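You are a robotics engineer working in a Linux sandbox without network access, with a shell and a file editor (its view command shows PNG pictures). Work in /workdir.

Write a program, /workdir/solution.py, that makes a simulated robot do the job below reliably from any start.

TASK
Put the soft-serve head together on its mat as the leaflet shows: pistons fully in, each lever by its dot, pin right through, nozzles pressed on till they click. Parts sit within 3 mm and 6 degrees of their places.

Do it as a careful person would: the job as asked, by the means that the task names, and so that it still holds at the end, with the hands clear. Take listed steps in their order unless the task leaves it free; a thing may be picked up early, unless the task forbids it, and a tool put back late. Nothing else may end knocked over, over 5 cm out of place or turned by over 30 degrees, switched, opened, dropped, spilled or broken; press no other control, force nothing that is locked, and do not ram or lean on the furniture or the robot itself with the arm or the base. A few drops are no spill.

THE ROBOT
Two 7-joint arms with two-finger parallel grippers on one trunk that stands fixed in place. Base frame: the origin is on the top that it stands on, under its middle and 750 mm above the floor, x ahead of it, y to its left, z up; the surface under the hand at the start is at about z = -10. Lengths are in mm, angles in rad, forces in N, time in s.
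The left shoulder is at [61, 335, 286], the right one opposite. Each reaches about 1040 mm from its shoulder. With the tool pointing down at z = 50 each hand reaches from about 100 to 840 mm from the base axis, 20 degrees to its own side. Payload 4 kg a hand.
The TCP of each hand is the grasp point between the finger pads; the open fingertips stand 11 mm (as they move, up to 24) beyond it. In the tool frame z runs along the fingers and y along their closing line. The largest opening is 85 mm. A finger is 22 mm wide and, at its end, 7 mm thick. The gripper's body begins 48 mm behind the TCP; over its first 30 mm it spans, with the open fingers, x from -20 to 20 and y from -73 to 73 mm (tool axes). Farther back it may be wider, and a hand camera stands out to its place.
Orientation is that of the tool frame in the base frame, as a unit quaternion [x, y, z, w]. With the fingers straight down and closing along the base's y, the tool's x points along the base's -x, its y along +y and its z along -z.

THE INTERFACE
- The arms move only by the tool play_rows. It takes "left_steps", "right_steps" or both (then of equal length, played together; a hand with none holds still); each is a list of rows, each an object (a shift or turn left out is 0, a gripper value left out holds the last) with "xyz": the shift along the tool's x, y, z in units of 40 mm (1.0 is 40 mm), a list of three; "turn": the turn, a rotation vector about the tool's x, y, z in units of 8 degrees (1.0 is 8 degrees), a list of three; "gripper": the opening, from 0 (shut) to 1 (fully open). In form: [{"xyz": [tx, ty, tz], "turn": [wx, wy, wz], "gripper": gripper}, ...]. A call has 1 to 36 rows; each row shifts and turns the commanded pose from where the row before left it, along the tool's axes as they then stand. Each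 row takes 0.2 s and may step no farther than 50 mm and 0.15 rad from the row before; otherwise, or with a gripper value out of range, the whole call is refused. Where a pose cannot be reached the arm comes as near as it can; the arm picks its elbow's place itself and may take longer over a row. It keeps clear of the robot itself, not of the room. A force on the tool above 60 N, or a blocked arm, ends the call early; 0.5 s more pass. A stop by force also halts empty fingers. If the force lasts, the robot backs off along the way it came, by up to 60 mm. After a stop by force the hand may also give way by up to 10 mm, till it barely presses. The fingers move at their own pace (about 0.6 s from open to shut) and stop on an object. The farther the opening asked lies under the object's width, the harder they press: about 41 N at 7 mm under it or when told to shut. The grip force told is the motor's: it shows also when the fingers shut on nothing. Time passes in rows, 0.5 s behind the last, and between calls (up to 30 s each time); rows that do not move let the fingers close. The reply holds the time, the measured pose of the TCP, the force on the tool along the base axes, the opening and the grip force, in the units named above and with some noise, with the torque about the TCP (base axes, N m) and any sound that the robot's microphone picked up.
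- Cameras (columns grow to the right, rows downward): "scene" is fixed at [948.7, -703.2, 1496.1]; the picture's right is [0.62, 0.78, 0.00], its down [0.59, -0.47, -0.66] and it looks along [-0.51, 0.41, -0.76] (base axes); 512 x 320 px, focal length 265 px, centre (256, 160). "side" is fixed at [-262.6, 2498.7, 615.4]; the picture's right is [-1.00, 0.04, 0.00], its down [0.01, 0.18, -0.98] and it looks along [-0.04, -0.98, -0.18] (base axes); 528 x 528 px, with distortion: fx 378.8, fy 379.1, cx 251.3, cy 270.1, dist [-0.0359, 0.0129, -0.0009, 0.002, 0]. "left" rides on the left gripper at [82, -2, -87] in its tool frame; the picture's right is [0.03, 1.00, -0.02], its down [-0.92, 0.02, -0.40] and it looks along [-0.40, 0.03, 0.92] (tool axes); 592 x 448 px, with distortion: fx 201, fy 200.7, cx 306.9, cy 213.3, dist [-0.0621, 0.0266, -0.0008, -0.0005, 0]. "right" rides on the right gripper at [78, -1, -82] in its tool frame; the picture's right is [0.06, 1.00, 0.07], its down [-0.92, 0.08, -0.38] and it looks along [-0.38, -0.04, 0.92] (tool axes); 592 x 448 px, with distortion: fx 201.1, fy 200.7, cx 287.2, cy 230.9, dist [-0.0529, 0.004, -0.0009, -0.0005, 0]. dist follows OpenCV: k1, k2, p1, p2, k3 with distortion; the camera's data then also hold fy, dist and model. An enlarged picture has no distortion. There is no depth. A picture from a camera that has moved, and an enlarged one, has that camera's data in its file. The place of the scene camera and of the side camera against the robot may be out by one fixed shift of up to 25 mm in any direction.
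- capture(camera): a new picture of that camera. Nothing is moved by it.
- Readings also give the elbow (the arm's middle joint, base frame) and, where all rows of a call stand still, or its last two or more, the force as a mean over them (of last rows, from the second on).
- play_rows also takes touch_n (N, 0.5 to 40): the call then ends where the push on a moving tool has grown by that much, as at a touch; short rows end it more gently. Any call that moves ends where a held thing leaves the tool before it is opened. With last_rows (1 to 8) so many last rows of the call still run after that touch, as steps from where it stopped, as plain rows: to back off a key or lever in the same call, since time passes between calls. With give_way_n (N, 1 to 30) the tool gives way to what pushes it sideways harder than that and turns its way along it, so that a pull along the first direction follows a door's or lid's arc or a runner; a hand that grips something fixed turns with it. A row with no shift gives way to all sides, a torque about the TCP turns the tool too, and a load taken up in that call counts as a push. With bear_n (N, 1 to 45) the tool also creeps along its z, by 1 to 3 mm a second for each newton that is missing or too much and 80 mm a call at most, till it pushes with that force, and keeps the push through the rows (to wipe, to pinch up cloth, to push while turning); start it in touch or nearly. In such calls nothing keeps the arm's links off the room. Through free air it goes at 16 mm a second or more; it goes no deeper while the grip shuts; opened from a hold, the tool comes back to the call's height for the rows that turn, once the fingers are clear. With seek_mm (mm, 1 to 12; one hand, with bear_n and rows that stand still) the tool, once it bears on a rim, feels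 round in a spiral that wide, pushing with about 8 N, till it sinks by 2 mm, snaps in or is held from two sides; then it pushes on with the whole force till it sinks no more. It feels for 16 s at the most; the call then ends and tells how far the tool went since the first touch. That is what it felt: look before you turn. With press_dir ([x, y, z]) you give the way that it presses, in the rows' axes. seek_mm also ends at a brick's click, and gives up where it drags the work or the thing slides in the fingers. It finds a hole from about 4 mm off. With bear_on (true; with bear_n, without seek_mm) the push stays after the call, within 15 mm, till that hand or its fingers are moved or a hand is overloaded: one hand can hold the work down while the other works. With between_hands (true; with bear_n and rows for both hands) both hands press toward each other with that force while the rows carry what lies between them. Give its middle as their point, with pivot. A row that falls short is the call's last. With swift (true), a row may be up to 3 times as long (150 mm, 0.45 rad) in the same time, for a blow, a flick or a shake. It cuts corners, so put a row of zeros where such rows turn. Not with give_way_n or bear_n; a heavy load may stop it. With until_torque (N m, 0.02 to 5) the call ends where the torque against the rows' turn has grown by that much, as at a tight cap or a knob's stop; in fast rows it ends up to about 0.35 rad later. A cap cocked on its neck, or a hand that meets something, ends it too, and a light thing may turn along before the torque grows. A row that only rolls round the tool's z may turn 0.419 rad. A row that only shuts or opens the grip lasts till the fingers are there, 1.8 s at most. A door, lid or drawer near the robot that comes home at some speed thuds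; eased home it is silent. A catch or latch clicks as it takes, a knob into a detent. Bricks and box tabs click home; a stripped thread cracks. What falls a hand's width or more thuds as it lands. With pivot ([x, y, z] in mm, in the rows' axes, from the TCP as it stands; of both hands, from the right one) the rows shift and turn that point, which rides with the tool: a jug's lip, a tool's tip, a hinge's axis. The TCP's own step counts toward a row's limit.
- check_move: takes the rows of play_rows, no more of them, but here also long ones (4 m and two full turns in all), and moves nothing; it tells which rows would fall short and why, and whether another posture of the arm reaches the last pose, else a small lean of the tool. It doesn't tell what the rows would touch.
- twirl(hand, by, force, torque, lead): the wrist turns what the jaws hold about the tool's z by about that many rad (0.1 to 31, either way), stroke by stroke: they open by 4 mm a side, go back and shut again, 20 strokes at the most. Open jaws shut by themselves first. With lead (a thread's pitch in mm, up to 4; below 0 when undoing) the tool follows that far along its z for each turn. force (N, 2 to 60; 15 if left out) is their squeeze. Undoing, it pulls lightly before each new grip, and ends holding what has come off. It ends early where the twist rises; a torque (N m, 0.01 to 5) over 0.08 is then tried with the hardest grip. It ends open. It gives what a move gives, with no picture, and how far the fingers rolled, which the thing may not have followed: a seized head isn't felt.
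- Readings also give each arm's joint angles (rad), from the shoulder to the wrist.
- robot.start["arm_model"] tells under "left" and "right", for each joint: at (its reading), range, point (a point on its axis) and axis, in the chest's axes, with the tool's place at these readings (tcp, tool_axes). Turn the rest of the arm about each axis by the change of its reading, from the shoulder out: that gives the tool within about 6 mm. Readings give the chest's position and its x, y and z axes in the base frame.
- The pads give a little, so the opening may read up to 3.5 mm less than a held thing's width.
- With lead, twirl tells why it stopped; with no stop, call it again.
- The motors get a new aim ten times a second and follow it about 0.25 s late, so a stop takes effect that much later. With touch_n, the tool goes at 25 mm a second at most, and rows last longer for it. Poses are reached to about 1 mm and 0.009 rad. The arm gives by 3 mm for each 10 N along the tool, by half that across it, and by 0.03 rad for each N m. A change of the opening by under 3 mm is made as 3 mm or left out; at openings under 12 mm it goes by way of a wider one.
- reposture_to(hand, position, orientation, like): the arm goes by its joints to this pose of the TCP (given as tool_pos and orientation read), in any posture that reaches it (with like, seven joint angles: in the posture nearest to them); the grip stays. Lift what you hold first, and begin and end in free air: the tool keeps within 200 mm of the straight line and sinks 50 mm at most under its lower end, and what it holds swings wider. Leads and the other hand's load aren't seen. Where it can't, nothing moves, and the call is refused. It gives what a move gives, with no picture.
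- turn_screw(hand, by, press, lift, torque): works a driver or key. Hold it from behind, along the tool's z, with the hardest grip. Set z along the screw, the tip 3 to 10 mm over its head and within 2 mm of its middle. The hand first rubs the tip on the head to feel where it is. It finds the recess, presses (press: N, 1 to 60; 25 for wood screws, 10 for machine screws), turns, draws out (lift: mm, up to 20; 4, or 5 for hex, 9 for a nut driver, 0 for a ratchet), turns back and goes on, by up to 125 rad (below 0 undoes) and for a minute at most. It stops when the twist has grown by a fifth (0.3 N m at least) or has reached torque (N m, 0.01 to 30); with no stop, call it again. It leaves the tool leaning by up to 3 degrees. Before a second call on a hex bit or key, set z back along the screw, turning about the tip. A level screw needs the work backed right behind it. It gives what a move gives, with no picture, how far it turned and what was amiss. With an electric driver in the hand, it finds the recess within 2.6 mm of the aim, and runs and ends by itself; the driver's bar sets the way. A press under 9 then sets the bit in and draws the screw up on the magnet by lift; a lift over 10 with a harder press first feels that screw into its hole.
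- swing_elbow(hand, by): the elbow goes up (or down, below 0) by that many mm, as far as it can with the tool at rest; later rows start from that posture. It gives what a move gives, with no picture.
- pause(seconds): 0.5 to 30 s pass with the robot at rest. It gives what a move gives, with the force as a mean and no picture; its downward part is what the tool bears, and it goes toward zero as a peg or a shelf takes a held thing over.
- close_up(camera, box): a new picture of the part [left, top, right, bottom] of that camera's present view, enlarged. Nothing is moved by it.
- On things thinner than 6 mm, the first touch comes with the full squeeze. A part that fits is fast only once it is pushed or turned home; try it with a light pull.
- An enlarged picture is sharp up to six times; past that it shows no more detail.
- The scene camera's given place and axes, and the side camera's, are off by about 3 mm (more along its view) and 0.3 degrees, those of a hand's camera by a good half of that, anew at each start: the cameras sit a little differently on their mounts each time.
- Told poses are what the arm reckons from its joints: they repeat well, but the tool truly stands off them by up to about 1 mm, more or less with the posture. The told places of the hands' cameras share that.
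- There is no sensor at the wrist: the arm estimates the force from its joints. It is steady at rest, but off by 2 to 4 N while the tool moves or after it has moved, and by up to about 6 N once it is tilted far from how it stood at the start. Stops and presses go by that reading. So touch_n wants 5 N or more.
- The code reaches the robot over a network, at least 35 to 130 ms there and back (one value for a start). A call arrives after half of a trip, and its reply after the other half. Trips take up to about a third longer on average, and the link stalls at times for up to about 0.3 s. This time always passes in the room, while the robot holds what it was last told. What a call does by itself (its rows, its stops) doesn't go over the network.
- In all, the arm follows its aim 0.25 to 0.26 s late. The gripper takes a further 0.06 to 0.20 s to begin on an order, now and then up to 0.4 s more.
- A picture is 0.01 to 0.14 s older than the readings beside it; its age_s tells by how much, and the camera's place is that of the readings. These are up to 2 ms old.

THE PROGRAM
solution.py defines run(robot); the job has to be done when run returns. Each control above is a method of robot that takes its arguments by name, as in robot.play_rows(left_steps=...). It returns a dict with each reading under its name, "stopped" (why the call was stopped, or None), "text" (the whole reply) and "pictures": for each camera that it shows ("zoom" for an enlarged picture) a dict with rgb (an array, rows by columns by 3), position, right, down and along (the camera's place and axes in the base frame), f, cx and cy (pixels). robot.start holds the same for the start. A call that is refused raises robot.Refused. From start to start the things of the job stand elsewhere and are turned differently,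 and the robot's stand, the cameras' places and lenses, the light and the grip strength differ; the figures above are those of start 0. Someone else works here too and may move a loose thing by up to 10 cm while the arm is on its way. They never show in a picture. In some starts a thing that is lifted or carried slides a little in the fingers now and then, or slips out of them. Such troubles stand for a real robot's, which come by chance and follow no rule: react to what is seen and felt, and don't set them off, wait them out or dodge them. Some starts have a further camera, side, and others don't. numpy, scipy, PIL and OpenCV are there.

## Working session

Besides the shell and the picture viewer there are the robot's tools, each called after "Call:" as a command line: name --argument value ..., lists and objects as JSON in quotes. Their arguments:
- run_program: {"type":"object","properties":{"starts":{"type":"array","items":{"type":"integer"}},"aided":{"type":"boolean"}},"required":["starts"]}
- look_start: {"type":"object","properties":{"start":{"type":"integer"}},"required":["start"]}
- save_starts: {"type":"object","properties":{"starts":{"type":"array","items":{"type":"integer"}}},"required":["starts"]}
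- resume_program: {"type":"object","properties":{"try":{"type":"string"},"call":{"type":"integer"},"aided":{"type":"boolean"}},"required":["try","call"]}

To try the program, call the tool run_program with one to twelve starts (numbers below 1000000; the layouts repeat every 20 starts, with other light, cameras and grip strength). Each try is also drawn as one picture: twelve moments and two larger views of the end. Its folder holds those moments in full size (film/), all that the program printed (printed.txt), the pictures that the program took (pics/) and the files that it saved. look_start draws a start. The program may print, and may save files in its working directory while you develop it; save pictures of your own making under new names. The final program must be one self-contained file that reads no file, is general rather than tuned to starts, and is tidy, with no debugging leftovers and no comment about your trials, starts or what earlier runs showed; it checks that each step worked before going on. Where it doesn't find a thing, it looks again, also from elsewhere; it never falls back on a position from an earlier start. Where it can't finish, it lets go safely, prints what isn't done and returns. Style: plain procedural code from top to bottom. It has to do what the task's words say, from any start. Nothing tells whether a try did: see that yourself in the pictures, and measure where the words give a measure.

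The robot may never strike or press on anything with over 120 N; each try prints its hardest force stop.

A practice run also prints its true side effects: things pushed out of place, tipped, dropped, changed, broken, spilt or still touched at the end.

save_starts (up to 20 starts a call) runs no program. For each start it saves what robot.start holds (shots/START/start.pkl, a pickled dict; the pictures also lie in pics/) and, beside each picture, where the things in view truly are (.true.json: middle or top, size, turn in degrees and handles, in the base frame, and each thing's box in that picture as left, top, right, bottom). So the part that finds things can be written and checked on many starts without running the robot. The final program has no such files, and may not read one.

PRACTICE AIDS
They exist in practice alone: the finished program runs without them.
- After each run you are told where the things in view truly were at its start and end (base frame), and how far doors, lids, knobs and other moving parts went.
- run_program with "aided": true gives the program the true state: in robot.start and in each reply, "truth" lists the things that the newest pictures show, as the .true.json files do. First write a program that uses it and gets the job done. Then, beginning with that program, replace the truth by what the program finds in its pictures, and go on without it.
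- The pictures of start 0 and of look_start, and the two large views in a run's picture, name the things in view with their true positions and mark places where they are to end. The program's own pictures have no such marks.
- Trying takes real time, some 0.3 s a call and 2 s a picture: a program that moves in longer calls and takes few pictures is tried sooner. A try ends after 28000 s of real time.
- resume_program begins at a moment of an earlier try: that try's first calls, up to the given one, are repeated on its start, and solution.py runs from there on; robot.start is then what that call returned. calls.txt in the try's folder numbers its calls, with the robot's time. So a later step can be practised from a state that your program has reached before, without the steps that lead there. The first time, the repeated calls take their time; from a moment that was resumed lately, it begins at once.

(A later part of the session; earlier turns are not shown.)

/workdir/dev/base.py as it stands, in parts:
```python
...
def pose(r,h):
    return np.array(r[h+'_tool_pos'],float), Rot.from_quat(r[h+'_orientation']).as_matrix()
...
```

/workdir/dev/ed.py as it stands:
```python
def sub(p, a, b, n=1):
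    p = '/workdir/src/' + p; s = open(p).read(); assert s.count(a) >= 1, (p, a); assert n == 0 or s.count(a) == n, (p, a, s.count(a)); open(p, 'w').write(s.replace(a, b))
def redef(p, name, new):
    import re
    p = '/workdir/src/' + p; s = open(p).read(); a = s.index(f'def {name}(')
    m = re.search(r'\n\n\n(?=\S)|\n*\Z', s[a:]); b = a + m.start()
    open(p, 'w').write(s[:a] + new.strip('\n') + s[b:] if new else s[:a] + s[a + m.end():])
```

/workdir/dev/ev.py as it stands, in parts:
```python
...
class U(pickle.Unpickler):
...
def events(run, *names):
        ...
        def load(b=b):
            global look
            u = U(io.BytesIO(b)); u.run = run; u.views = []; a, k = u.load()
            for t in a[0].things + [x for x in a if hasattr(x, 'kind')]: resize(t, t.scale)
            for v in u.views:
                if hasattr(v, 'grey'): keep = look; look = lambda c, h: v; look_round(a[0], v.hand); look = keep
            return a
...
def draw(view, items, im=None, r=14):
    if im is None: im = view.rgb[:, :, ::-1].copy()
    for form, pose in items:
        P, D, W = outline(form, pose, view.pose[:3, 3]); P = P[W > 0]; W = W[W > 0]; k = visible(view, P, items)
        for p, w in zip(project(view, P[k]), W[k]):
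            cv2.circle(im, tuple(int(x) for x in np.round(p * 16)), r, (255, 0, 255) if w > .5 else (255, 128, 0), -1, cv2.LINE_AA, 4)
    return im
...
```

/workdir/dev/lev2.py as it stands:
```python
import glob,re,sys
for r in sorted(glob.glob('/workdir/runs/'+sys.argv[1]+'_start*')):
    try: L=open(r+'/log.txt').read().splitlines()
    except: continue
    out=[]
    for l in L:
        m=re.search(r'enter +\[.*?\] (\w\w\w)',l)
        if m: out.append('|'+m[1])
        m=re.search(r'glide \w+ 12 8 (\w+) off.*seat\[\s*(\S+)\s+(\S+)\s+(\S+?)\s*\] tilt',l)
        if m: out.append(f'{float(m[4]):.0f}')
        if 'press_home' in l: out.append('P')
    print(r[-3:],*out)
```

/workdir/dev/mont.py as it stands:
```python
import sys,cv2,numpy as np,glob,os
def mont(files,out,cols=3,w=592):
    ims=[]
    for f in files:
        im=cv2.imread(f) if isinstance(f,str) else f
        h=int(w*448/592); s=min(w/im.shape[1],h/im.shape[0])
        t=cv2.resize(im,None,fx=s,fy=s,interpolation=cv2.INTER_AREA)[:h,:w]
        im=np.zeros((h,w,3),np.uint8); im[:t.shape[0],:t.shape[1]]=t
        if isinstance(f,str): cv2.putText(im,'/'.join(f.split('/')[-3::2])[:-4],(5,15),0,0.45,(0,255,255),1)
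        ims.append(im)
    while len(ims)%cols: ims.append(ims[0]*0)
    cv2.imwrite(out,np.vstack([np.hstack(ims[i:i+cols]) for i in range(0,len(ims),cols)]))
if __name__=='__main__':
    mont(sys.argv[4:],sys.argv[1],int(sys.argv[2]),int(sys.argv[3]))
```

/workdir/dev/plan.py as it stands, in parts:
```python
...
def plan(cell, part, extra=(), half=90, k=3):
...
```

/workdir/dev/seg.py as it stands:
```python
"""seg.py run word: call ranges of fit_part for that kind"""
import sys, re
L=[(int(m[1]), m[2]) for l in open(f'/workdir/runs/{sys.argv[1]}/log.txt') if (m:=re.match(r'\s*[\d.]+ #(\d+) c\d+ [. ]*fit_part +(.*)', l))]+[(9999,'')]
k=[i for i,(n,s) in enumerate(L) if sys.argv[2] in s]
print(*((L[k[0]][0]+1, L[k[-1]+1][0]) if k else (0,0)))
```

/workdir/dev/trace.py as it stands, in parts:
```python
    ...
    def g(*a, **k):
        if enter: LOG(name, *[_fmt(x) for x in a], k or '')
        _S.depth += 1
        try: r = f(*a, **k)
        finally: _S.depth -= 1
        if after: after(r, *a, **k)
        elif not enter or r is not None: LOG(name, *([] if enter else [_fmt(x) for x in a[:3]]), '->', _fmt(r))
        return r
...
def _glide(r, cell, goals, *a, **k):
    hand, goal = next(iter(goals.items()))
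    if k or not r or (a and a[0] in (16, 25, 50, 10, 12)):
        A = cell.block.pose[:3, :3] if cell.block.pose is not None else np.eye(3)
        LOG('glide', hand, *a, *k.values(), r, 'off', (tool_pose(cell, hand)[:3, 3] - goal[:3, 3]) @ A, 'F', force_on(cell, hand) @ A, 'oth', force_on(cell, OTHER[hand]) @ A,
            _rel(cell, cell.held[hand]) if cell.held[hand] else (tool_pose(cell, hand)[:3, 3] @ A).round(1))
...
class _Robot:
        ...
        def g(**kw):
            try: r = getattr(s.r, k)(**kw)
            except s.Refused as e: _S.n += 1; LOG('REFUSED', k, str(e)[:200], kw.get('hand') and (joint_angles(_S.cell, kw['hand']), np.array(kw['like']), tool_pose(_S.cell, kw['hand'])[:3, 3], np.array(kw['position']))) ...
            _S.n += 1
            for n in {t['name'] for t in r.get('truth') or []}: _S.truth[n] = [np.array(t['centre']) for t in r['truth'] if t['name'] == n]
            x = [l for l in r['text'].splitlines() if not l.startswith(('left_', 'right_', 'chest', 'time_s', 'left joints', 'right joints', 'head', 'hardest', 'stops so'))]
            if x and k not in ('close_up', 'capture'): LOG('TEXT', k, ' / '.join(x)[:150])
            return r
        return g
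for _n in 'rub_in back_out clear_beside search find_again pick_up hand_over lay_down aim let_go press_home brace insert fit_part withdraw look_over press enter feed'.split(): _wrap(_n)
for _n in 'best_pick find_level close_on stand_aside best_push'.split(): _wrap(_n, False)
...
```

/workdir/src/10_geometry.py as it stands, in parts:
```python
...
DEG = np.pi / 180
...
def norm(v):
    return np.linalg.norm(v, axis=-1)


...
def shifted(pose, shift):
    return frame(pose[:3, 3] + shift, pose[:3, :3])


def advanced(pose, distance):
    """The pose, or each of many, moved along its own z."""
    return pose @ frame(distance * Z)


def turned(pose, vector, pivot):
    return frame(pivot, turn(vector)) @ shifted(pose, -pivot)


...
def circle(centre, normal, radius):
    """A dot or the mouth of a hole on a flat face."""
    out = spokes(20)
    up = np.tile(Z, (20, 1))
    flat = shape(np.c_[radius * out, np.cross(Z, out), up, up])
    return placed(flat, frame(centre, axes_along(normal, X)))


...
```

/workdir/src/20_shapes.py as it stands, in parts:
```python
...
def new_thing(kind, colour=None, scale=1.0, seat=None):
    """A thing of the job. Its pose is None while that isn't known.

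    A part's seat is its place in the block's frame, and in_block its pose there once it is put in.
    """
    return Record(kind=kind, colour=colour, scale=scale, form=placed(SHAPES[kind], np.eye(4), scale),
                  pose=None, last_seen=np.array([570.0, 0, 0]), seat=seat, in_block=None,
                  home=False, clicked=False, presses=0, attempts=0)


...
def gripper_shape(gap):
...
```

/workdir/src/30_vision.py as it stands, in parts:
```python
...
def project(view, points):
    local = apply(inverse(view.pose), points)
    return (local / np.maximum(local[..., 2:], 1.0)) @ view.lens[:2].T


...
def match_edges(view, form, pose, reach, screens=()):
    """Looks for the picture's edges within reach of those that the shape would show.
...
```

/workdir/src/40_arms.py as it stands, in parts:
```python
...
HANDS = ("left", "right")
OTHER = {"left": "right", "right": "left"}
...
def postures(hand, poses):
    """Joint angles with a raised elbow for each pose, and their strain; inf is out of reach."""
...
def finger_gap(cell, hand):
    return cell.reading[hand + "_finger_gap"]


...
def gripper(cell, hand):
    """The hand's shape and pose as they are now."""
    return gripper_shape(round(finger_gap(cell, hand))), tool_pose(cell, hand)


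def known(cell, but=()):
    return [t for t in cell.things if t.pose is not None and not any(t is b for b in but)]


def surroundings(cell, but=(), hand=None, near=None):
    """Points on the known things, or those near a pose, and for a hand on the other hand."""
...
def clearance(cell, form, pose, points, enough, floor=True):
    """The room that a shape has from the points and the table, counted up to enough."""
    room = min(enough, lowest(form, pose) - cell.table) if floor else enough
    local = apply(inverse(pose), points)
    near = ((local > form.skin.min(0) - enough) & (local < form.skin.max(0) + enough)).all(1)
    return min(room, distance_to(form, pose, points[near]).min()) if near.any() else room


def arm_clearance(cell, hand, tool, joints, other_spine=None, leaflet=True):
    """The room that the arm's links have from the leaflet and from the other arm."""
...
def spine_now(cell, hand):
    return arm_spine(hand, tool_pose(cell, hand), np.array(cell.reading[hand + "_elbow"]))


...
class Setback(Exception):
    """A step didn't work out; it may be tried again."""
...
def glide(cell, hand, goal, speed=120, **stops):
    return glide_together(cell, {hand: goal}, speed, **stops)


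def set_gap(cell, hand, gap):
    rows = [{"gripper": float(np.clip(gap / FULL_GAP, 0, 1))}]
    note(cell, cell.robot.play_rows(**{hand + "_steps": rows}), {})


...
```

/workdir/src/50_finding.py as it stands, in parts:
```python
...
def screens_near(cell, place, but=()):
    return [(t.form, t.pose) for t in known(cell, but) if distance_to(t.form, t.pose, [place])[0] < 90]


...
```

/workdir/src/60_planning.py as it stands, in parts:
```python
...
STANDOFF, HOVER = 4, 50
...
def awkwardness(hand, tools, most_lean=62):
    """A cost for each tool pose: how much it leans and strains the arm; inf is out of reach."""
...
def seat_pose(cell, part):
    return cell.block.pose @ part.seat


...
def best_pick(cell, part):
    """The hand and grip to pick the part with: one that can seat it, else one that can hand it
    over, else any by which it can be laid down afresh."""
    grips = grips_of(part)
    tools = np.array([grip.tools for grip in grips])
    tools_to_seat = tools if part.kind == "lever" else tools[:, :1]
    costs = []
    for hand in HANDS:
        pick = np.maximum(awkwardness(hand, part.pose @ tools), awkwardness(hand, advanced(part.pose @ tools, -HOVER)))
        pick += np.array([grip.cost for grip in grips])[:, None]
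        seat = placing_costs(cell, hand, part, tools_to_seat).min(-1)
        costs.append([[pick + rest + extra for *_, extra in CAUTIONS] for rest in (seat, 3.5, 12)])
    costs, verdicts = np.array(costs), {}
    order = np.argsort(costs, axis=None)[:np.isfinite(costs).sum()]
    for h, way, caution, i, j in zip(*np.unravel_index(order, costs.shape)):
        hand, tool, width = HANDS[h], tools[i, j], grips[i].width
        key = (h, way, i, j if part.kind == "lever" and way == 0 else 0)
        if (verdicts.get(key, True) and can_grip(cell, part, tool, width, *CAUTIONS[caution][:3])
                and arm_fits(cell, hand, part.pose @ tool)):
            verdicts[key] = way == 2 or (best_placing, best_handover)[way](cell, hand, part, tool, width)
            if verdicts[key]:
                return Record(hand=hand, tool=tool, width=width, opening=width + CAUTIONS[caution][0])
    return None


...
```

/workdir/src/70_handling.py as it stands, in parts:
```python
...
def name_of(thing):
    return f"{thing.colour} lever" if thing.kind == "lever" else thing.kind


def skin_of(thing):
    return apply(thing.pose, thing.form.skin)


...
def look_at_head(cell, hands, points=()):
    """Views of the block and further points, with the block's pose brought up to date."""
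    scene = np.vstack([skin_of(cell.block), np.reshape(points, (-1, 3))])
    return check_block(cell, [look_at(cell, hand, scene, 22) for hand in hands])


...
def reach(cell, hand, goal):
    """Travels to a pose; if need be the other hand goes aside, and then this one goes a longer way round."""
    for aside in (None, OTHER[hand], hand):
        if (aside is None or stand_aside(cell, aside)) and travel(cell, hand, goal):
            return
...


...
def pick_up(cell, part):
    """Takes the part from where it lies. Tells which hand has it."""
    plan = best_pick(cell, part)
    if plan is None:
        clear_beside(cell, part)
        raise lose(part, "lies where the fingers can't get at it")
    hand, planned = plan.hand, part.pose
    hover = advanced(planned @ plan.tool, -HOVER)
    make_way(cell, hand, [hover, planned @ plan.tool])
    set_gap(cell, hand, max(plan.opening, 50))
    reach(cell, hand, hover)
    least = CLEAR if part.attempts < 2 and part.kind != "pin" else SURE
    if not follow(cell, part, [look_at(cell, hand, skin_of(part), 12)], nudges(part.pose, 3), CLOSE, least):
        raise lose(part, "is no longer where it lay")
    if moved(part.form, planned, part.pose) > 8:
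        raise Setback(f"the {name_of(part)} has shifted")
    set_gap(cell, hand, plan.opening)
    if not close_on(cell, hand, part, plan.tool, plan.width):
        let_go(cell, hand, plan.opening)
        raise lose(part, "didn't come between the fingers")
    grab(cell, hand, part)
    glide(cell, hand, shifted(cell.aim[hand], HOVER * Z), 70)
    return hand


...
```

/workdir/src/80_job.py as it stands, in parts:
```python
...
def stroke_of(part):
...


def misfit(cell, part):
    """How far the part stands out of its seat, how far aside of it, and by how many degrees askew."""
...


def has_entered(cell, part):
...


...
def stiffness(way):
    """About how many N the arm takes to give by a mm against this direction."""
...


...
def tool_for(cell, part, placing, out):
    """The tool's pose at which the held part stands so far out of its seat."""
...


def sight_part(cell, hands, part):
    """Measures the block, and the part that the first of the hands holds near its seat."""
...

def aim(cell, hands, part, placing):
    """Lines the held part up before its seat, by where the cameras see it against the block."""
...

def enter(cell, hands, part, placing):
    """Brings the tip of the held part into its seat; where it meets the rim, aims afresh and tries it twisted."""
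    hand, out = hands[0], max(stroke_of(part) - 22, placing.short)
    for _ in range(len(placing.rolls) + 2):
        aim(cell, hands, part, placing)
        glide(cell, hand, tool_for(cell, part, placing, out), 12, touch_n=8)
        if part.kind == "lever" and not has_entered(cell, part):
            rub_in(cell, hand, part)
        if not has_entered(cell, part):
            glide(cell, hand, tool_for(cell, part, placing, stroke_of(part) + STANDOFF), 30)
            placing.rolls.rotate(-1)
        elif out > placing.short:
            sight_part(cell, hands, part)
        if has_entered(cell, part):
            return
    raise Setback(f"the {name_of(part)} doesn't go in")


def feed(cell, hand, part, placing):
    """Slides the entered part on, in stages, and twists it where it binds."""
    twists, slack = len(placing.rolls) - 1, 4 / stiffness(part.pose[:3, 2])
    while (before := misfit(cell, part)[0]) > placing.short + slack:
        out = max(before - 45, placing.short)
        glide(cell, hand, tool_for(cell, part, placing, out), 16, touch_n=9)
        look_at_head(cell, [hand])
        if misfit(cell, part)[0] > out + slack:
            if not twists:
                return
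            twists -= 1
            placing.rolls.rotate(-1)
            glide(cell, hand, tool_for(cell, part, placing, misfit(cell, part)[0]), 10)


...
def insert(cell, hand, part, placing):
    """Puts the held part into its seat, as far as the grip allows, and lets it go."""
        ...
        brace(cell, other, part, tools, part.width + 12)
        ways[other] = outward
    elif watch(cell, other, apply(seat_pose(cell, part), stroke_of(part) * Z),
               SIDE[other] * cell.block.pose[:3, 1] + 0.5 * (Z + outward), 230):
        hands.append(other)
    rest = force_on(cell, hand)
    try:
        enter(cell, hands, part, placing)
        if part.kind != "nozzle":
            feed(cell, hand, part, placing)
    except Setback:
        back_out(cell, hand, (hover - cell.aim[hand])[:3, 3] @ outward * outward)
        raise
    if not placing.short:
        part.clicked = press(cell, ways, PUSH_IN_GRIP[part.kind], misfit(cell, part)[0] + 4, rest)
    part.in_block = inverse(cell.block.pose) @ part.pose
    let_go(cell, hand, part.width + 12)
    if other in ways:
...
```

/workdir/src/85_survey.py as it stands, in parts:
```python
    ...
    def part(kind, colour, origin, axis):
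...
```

```bash
cd /workdir && grep -E "#(7[0-9]|8[0-9]) " runs/026_start135/log.txt | grep "follow block" | cut -c1-150; cat > /tmp/t.py <<'E'
import sys; sys.path.insert(0,'/workdir/dev')
exec(open('/workdir/dev/ev.py').read())
e=[e for e in events('026_start135','follow') if e.n==82][0]; cell,t,views,g,hold,least=e.load()
im=draw(views[0],[(t.form,g[0])]); 
m=match_edges(views[0],t.form,g[0],0.7,screens_near(cell, t.pose[:3,3],[t])); print(m.weights.sum())
for p,c in zip(project(views[0],m.points),m.clarity*np.exp(-0.5 * (m.off / np.maximum(0.49, m.pixel)) ** 2)):
    if c>.4: cv2.circle(im,tuple(map(int,p)),2,(0,255,0),-1)
cv2.imwrite('/workdir/v/a.jpg',im)
for e in [e for e in events('026_start9','travel') if 86<=e.n<=90]:
    a=e.load(); cell,hand,goal=a[:3]
    (end,),(strain,)=postures(hand,[goal]); pts=surroundings(cell,[cell.held[hand]],hand)
    print(e.n,hand,goal[:3,3],goal[:3,2],strain,finger_gap(cell,hand),[(t.kind,round(clearance(cell,gripper(cell,hand)[0],goal,skin_of(t),30))) for t in known(cell) if clearance(cell,gripper(cell,hand)[0],goal,skin_of(t),30)<30],arm_clearance(cell,hand,goal,end,spine_now(cell,OTHER[hand])))
E
python /tmp/t.py
```

```text
 144.1 #71 c57 . .  follow block True 0.73 [71] 1 moved [ 0.12 -0.33  0.11] 0.0deg err[ 0.83 -0.64 -0.71] 
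 149.4 #74 c58 . . . .  follow block True 0.74 [73] 1 moved [-0.08  0.14  0.01] 0.0deg err[ 0.75 -0.5  -0.8 ] 
 150.9 #77 c58 . . . .  follow block True 0.71 [76] 1 moved [0.08 0.01 0.21] 0.0deg err[ 0.83 -0.49 -0.61] 
 154.3 #82 c58 . . . .  follow block False 0.35 [81] 1 moved [0.   0.   0.21] 0.0deg err[ 0.83 -0.49 -3.61] 
 154.3 #82 c58 . . . .  follow block False 0.35 [81] 9 moved [0.   0.   0.21] 0.0deg err[ 0.83 -0.49 -3.61] 
 154.3 #82 c59 . . . .  follow block False 0.35 [81] 435 moved [24.6  23.85  0.21] 6.0deg err[ 0.83 -0.49 -3.61] 
237.4
87 right [ 608.93 -287.96   65.21] [ 0.41 -0.57 -0.71] 0.0 50.4 [('block', 24), ('nozzle', 1), ('nozzle', 27), ('nozzle', 9), ('lever', 23), ('lever board', 16)] 131.3515292070637
87 left [520. 520. 220.] [ 0.   -0.34 -0.94] 0.0 85.0 [] 238.84403002077562
89 right [ 608.93 -287.96   65.21] [ 0.41 -0.57 -0.71] 0.0 50.4 [('block', 24), ('nozzle', 1), ('nozzle', 27), ('nozzle', 9), ('lever', 23), ('lever board', 16)] 131.3515292070637
89 right [ 520. -520.  220.] [ 0.    0.34 -0.94] 0.0 50.4 [] 157.94455477873376
90 right [ 608.93 -287.96   65.21] [ 0.41 -0.57 -0.71] 0.0 50.4 [('block', 24), ('nozzle', 1), ('nozzle', 27), ('nozzle', 9), ('lever', 23), ('lever board', 16)] 131.3515292070637
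```

View /workdir/v/a.jpg

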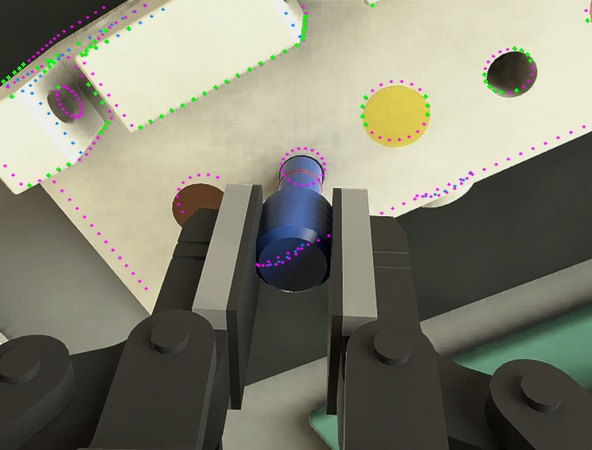

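```bash
cd /workdir && for r in 135 133 137; do echo == $r; python dev/lg.py 026_start$r $(python dev/seg.py 026_start$r stopper) 'stand_aside|recognise \D*[012]?\d%|False 0.\d\d \[.*\] 1\d ' | cut -c1-190 | awk '/feed/{f=1} /fit_part/{f=0} f' | sed 's/ g1 moved//' | head -46; done
```

```text
== 135
209 #106 feed  left stopper 
209 #106 press  
    -0.5/2/z4 -0.5/3/z6 -0.5/4/z8 -0.5/0/z1
212 #110 press -> False
212 #110 let_go left 27.7 
214 #114 f block 0.69 [0.1 0 0.2] 0deg err[0.5 -0.2 -0.6] 
214 #114 f stopper 0.64 [-0.3 0.3 -0.9] 0.2deg err[0.3 -0.5 -0.4] seat[-0.5 0.2 -0.9] tilt[0.1 0.1]
267 #152 feed  right stopper 
    !12.6/-0/y2
269 #154 f block 0.78 [0 -0.1 0.1] 0.5deg err[-0.1 0.1 -0.7] 
    14.6/2/z-2 1.7/-0/y3
271 #157 f block 0.67 [0 -0.1 0.1] 0deg err[-0.1 0 -0.7] 
    4.1/2/z-1 1.1/-0/y0
273 #160 f block 0.68 [0.2 -0.2 -0.1] 0deg err[0.1 -0.2 -0.9] 
    2.3/1/z-3 2.3/2/z1
277 #163 f block 0.74 [-0.1 0.1 0] 0.2deg err[0 -0.1 -0.9] 
    2.9/1/z-3 2.6/3/z2
279 #166 f block 0.75 [0.4 0.3 0] 0.2deg err[0.4 0.1 -0.8] 
279 #166 press  
    2.5/5/z6 2.5/6/z7 2.5/-0/z-3
281 #169 press -> False
281 #169 let_go right 27.7 
283 #173 f block 0.77 [-0.2 -0.3 0.1] 0.2deg err[0.2 -0.2 -0.8] 
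283 #173 f stopper 0.59 [-0.1 -0.2 2.2] 0.7deg err[-0.4 -0.6 -0.4] seat[-0.1 -0.4 2.2] tilt[0.2 0.6]
283 #173 press_home stopper 
297 #178 f block 0.72 [0.6 -0.3 0] 0deg err[0.8 -0.5 -0.8] 
    91.4/3/z6
300 #180 press  
    91.4/5/z10 91.3/7/z14 91.2/9/z17 91.3/11/z20 91.2/13/z23 91.1/13/z23 91.0/14/z25 91.4/0/z2
306 #188 press -> False
308 #191 f block 0.71 [0 0 0] 0deg err[0.9 -0.4 -0.8] 
308 #191 f stopper 0.62 [1.3 -0.1 0.3] 1.1deg err[1.7 0.3 -2.4] seat[1 0.4 0.3] tilt[1.1 -0.3]
308 #191 look_over [stopper stopper] 
319 #198 f block 0.71 [-0.8 0 -0.1] 0.1deg err[0.1 -0.4 -0.9] 
319 #198 f stopper 0.70 [0.1 -0.2 -0.8] 0.7deg err[-0.9 -0.5 -0.6] seat[-0.1 -0.1 -0.8] tilt[0.7 0]
319 #198 f stopper 0.64 [0.4 -0.6 2.3] 1.6deg err[-0.1 -0.2 -0.5] seat[0 -0.3 2.3] tilt[1.6 -0.4]
== 133
150 #79 feed  right stopper 
    !8.8/9/z-4
152 #81 f block 0.75 [-0.2 0 -0.1] 0.1deg err[-0.2 -0.1 0.6] 
    9.9/0/y1 2.6/-0/y1
156 #84 f block 0.71 [-0.3 0 0.1] 0.2deg err[0.5 -0.1 0.8] 
    4.8/2/z1 2.5/1/x1
158 #87 f block 0.64 [0 0.2 -0.1] 0deg err[0.6 0 0.6] 
    4.8/0/x-1 1.8/-0/x2
161 #90 f block 0.71 [-0.3 -0.1 -0.1] 0.1deg err[0.3 0 0.5] 
    3.1/1/z-2 3.1/-0/x-4
163 #93 f block 0.73 [-0.1 0.1 -0.2] 0.3deg err[0.2 0 0.5] 
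163 #93 press  
    3.2/5/z4 2.9/7/z6 2.5/7/z8 1.7/7/z8 1.6/-0/y3
167 #98 press -> False
167 #98 let_go right 26.8 
170 #102 f block 0.79 [0 -0.1 0] 0.1deg err[0.2 -0.1 0.7] 
170 #102 f stopper 0.55 [0.2 0.2 1.8] 0.7deg err[-0.3 0 1] seat[0.1 0 1.8] tilt[0.4 0.6]
170 #102 press_home stopper 
174 #105 f block 0.74 [-0.1 0.1 -0.1] 0deg err[0.1 0 0.5] 
    88.5/1/z2
177 #107 press  
    88.4/3/z5 87.8/4/z7 86.5/5/z8 86.4/7/z10 86.4/9/z13 86.4/12/z16 86.3/14/z19 86.3/15/z22 86.3/16/z22 -142.9/-0/y2
185 #117 press -> False
187 #120 f block 0.74 [0.3 0.1 -0.2] 0deg err[0.4 0.1 0.5] 
187 #120 f stopper 0.60 [0.1 0.6 -0.1] 0.8deg err[-0.2 -0.3 0.8] seat[0.1 0.8 -0.1] tilt[0.5 -0.6]
213 #140 feed  right stopper 
    !7.3/1/x1
215 #142 f block 0.63 [0.1 0 -0.2] 0deg err[0.4 0.4 0.5] 
    7.1/0/z-2 6.8/7/z7
218 #145 f block 0.71 [-0.2 -0.3 -0.2] 0.2deg err[0.2 0.1 0.5] 
    7.8/1/z-2 0.8/0/y-1
220 #148 f block 0.78 [-0.1 0.2 0] 0.1deg err[0.1 0.3 0.7] 
220 #148 press  
    -1.1/0/y1 -1.2/3/z2 -1.2/5/z4 -1.5/7/z7 -1.6/8/z8 -0.9/1/z-1
225 #154 press -> False
225 #154 let_go right 26.8 
227 #158 f block 0.77 [-0.1 -0.2 0] 0deg err[0.1 0.1 0.7] 
227 #158 f stopper 0.55 [0.5 -0.2 -0.6] 0.5deg err[-0.1 0.3 0.6] seat[0.3 -0.3 -0.6] tilt[0.5 0]
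227 #158 f stopper 0.59 g13 err[-0.3 0.3 0.9] seat[0.1 -0.2 -0.3] tilt[0.7 -0.1]
227 #158 look_over [stopper stopper] 
235 #163 f block 0.66 [-0.1 0.2 -0.2] 0.1deg err[-0.1 0.3 0.5] 
235 #163 f stopper 0.64 [0.1 0.5 -0.9] 0.7deg err[0.3 -0.2 0.1] seat[0 0.4 -0.9] tilt[0.7 0.3]
235 #163 f stopper 0.58 [0.2 -0.4 -0.3] 1.1deg err[-0.6 0.3 0.7] seat[-0.2 -0.4 -0.3] tilt[1.1 -0.3]
== 137
166 #92 feed  right stopper 
    8.9/6/z7
168 #94 f block 0.69 [-0.1 0.1 -0.3] 0deg err[-0.3 -0.8 -0.6] 
    8.3/0/y2 8.1/5/z5
170 #97 f block 0.68 [-0.1 -0.1 -0.5] 0deg err[-0.4 -0.9 -0.8] 
    7.9/-0/z-2 7.6/5/z4
173 #100 f block 0.70 [-0.1 -0.1 -0.7] 0.1deg err[-0.6 -1 -1] 
    7.5/0/x-2 2.6/0/x-2
175 #103 f block 0.71 [0.1 0 -0.5] 0deg err[0.6 -1 -0.8] 
175 #103 let_go right 27.2 
178 #107 f block 0.78 [-0.1 0.3 -0.5] 0deg err[0.4 -0.7 -0.8] 
178 #107 f stopper 0.61 [-0.2 -0.3 -0.2] 0.6deg err[0.2 -0.6 -0.2] seat[-0.1 -0.5 -0.2] tilt[-0.2 0.5]
212 #128 feed  right stopper 
    !6.9/1/x-1
214 #130 f block 0.69 [0.1 0 -0.3] 0.1deg err[0.5 -1 -0.6] 
    7.2/-0/x-2 6.7/7/z6
217 #133 f block 0.75 [0 0.3 -0.5] 0deg err[0.5 -0.7 -0.8] 
    7.5/1/z-3 0.5/-0/y2
219 #136 f block 0.78 [0.1 0 -0.6] 0deg err[0.6 -0.7 -0.9] 
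219 #136 press  
    0.5/3/z2 0.5/5/z5 0.6/6/z7 0.5/7/z7 0.5/8/z8 0.6/-1/y2
224 #142 press -> False
224 #142 let_go right 27.2 
226 #146 f block 0.79 [0.3 -0.2 -0.6] 0deg err[0.8 -0.9 -0.8] 
226 #146 f stopper 0.61 [-0.4 -0.1 -0.5] 0.7deg err[0.8 -0.5 -0.5] seat[-0.3 -0.3 -0.5] tilt[-0.2 0.7]
226 #146 look_over [stopper stopper] 
233 #151 f block 0.65 [0 1.4 -0.6] 0.1deg err[0.9 0.4 -0.9] 
233 #151 f stopper 0.60 [-0.2 -0.3 -0.3] 0.2deg err[0.6 0.4 -0.4] seat[-0.2 -0.3 -0.3] tilt[0.1 -0.1]
233 #151 f stopper 0.59 [-0.4 0 -0.7] 0.1deg err[0.8 1.1 -0.8] seat[-0.4 0 -0.7] tilt[-0.1 0]
```

```bash
cd /workdir && cat > /tmp/e.py <<'E'
exec(open('/workdir/dev/ed.py').read())
redef('80_job.py', 'rub_in', '''
def slide(cell, hand, part, placing, out):
    """Slides the held part along its seat till it stands so far out, twisting it where it binds. Tells if it got there."""
    for twists in range(len(placing.rolls)):
        if twists:
            placing.rolls.rotate(-1)
            look_at_head(cell, [hand])
            glide(cell, hand, tool_for(cell, part, placing, misfit(cell, part)[0] - 0.5), 10)
        glide(cell, hand, tool_for(cell, part, placing, out), 14, touch_n=8.5)
        if misfit(cell, part)[0] < out + 4.5 / stiffness(part.pose[:3, 2]):
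            return True
    return False


def dab_in(cell, hand, lever):
    """Dabs the held lever on the lugs, a little aside and turned each time, till it sinks between them."""
    start, seat = cell.aim[hand], seat_pose(cell, lever)
    for aside, roll in sorted(itertools.product(range(-3, 4), repeat=2), key=norm)[1:29]:
        tool = shifted(turned(start, 1.4 * roll * DEG * Z, seat[:3, 3]), 0.45 * aside * seat[:3, 0])
        glide(cell, hand, shifted(tool, 3 * Z), 40)
        glide(cell, hand, shifted(tool, -4.5 * Z), 20)
        if has_entered(cell, lever):
            glide(cell, hand, shifted(cell.aim[hand], -misfit(cell, lever)[0] * Z), 14, touch_n=8.5)
            return
''')
redef('80_job.py', 'enter', '''
def enter(cell, hands, part, placing):
    """Brings the tip of the held part into its seat; where it meets the rim, aims afresh."""
    hand, out = hands[0], max(stroke_of(part) - 22, placing.short)
    for _ in range(3):
        aim(cell, hands, part, placing)
        slide(cell, hand, part, placing, out)
        if part.kind == "lever" and not has_entered(cell, part):
            dab_in(cell, hand, part)
        if not has_entered(cell, part):
            glide(cell, hand, tool_for(cell, part, placing, stroke_of(part) + STANDOFF), 30)
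        elif out > placing.short:
            sight_part(cell, hands, part)
        if has_entered(cell, part):
            return
    raise Setback(f"the {name_of(part)} doesn't go in")
''')
redef('80_job.py', 'feed', '''
def feed(cell, hand, part, placing):
    """Slides a long part that has entered its seat on, in stages."""
    while (out := misfit(cell, part)[0]) > placing.short + 4:
        if not slide(cell, hand, part, placing, max(out - 45, placing.short)):
            return
        look_at_head(cell, [hand])
''')
sub('80_job.py', '''        if part.kind != "nozzle":
            feed(''', '''        if part.kind in ("piston", "pin"):
            feed(''')
sub('70_handling.py', '''    set_gap(cell, hand, max(plan.opening, 50))
    reach(cell, hand, hover)
''', '''    roomy = clearance(cell, gripper_shape(50), hover, surroundings(cell), 8) >= 8
    set_gap(cell, hand, max(plan.opening, 50 * roomy))
    part.tried.append(hover[:3, 3])
    reach(cell, hand, hover)
''')
sub('20_shapes.py', 'presses=0, attempts=0)', 'presses=0, attempts=0, tried=[])')
sub('60_planning.py', '''    costs = []
    for hand in HANDS:
        pick = np.maximum(awkwardness(hand, part.pose @ tools), awkwardness(hand, advanced(part.pose @ tools, -HOVER)))
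        pick += np.array([grip.cost for grip in grips])[:, None]
''', '''    costs, hovers = [], advanced(part.pose @ tools, -HOVER)
    repeats = sum(norm(hovers[..., :3, 3] - place) < 25 for place in part.tried)
    for hand in HANDS:
        pick = np.maximum(awkwardness(hand, part.pose @ tools), awkwardness(hand, hovers))
        pick += np.array([grip.cost for grip in grips])[:, None] + 3 * repeats * (repeats - 1)
''')
E
python /tmp/e.py; sed -i "s/'rub_in back_out/'dab_in back_out/; s/in (16, 25, 50, 10, 12)/in (16, 25, 50, 10, 12, 14, 20)/" dev/trace.py; sed -i 's/ 12 8 / 14 8.5 /' dev/lev.py dev/lev2.py; python dev/lg.py 024_start122 $(python dev/seg.py 024_start122 'pin ') 'stand_aside|recognise \D*[012]?\d%|False 0.\d\d \[.*\] 1\d |follow (piston|stopper|\w+ lever)' | cut -c1-190 | head -40
```

```text
699 #462 f pin 0.54 g9 err[1.4 0.2 0.5] 
    42.2/-0/z3
704 #466 close_on left pin -> True
704 #466 grab left 5.9
706 #468 f pin 0.45 g1 moved [0 0.4 -0.4] 0.6deg err[0.8 0.7 0] 
706 #468 insert  left pin 
710 #471 f block 0.70 g1 moved [0.8 -0.9 -0.1] 0.1deg err[2.7 -0.5 0.5] 
710 #471 f pin 0.47 g1 moved [-0.3 -0.7 0.4] 1.2deg err[0.8 -0.5 0.8] seat[1.8 23.8 173] tilt[-1 1.1]
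713 #472 enter  [left right] pin 
713 #474 f block 0.72 g1 moved [0.3 -0.1 0] 0deg err[3 -0.6 0.6] 
713 #474 f pin 0.41 g1 moved [0.1 -0.2 0] 0.2deg err[0.7 -0.7 0.5] seat[1.8 23.7 172.6] tilt[-1.1 0.9]
713 #474 f pin NO 0.41 g833 err[0.7 -0.7 0.5] seat[1.8 23.7 172.6] tilt[-1.1 0.9]
716 #477 f block 0.66 g1 moved [-0.3 0.2 -0.1] 0deg err[2.6 -0.4 0.5] 
716 #477 f pin 0.44 g1 moved [-0.2 0.1 0.1] 0.1deg err[0.4 -0.7 -0.1] seat[0.3 -0.4 167.6] tilt[0 0.1]
    141.5/-0/y2
720 #481 f block 0.60 g1 moved [-0.3 0.1 -0.3] 0.3deg err[2.4 -0.3 0.3] 
720 #481 f pin 0.51 g1 moved [0.4 0 -0.6] 0.3deg err[0.8 -1.6 -0.4] seat[-0.3 -0.6 142.1] tilt[0.5 0.1]
720 #481 feed  left pin 
    97.2/0/y3
724 #483 f block 0.60 g1 moved [-0.6 0 -0.3] 0.3deg err[1.8 -0.3 0.3] 
    93.7/0/y1
725 #485 f block 0.58 g1 moved [-0.3 -0.2 -0.3] 0deg err[1.5 -0.5 0.4] 
725 #485 let_go left 17.9 
727 #489 f block 0.59 g1 moved [0.8 0 -0.1] 0.2deg err[2.3 -0.5 0.5] 
727 #489 f pin NO 0.14 g1 moved [93.4 -9.5 -0.2] 60.1deg err[1.8 -1.6 1.1] seat[0.7 -0.1 93.9] tilt[-0.2 -0.1]
727 #489 f pin 0.60 g110 err[1.1 -1 0.2] seat[-0.1 0.3 93.2] tilt[0.6 -0.8]
727 #489 press_home pin 
731 #491 brace  right pin [
741 #495 f block 0.62 g1 moved [-2.3 2 -0.6] 0.3deg err[-0.1 1.5 0.1] 
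    246.3/0/y2
751 #500 press  
    699.5/5/x10 698.3/9/x16 247.4/2/y5
754 #503 press -> False
758 #508 f block 0.59 g1 moved [2.5 -1.5 0] 0.3deg err[2.4 0.1 0.6] 
758 #508 f pin 0.49 g1 moved [-0.1 -0.1 -0.1] 0.8deg err[1.5 -0.7 0.3] seat[1 0.6 -0.1] tilt[-0.7 -0.4]
758 #508 f pin NO 0.50 g110 err[1.5 -0.7 0.3] seat[1 0.6 -0.1] tilt[-0.7 -0.4]
758 #508 look_over list12 
771 #517 f block 0.65 g1 moved [-1.4 -0.2 -0.2] 0deg err[1 -0.1 0.5] 
771 #517 f pin 0.36 g1 moved [-1.2 -0.1 0.1] 0.5deg err[-1.1 -0.9 0.3] seat[0.4 0.6 -1.2] tilt[-0.3 -0.3]
771 #517 f pin NO 0.25 g110 err[-1.1 -0.9 0.3] seat[0.4 0.6 -1.2] tilt[-0.3 -0.3]
```

```bash
cd /workdir && wc -l src/*.py && ls dev && ls runs | tail -20 && cat dev/par.sh
```

```text
  221 src/10_geometry.py
  124 src/20_shapes.py
  140 src/30_vision.py
  312 src/40_arms.py
  315 src/50_finding.py
  254 src/60_planning.py
  244 src/70_handling.py
  281 src/80_job.py
  121 src/85_survey.py
 2012 total
an.py
base.py
blk1.pkl
cal.pkl
cells
ds.py
e1.py
ed.py
ev.py
g1.pkl
g18.pkl
h1.py
h2.py
k0.py
lev.py
lev2.py
lg.py
mc.py
meas.py
meas2.py
meas3.py
mkcells.py
mock.py
mont.py
only.py
ortho.py
par.sh
plan.py
resume.py
seg.py
sh.py
t1.py
t2.py
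t_blk.py
t_blob.py
t_find.py
t_pad.py
tf.sh
tl.py
trace.py
x1.py
x10.py
x11.py
x2.py
x3.py
x4.py
x5.py
x6.py
x7.py
x8.py
x9.py
xcommon.py
022_start100
023_start108
024_start122
024_start123
024_start124
024_start130
024_start131
024_start133
024_start134
024_start135
024_start136
024_start137
024_start139
025_start135
026_start123
026_start131
026_start133
026_start135
026_start137
026_start9
export OMP_NUM_THREADS=1 OPENBLAS_NUM_THREADS=1; cd /workdir; f=$1; shift; (python dev/$f.py 0 "$@" > /tmp/a.txt 2>&1 & python dev/$f.py 1 "$@" > /tmp/b.txt 2>&1; wait); cat /tmp/a.txt /tmp/b.txt | sed 's/np.float64//g;s/array//g'
```

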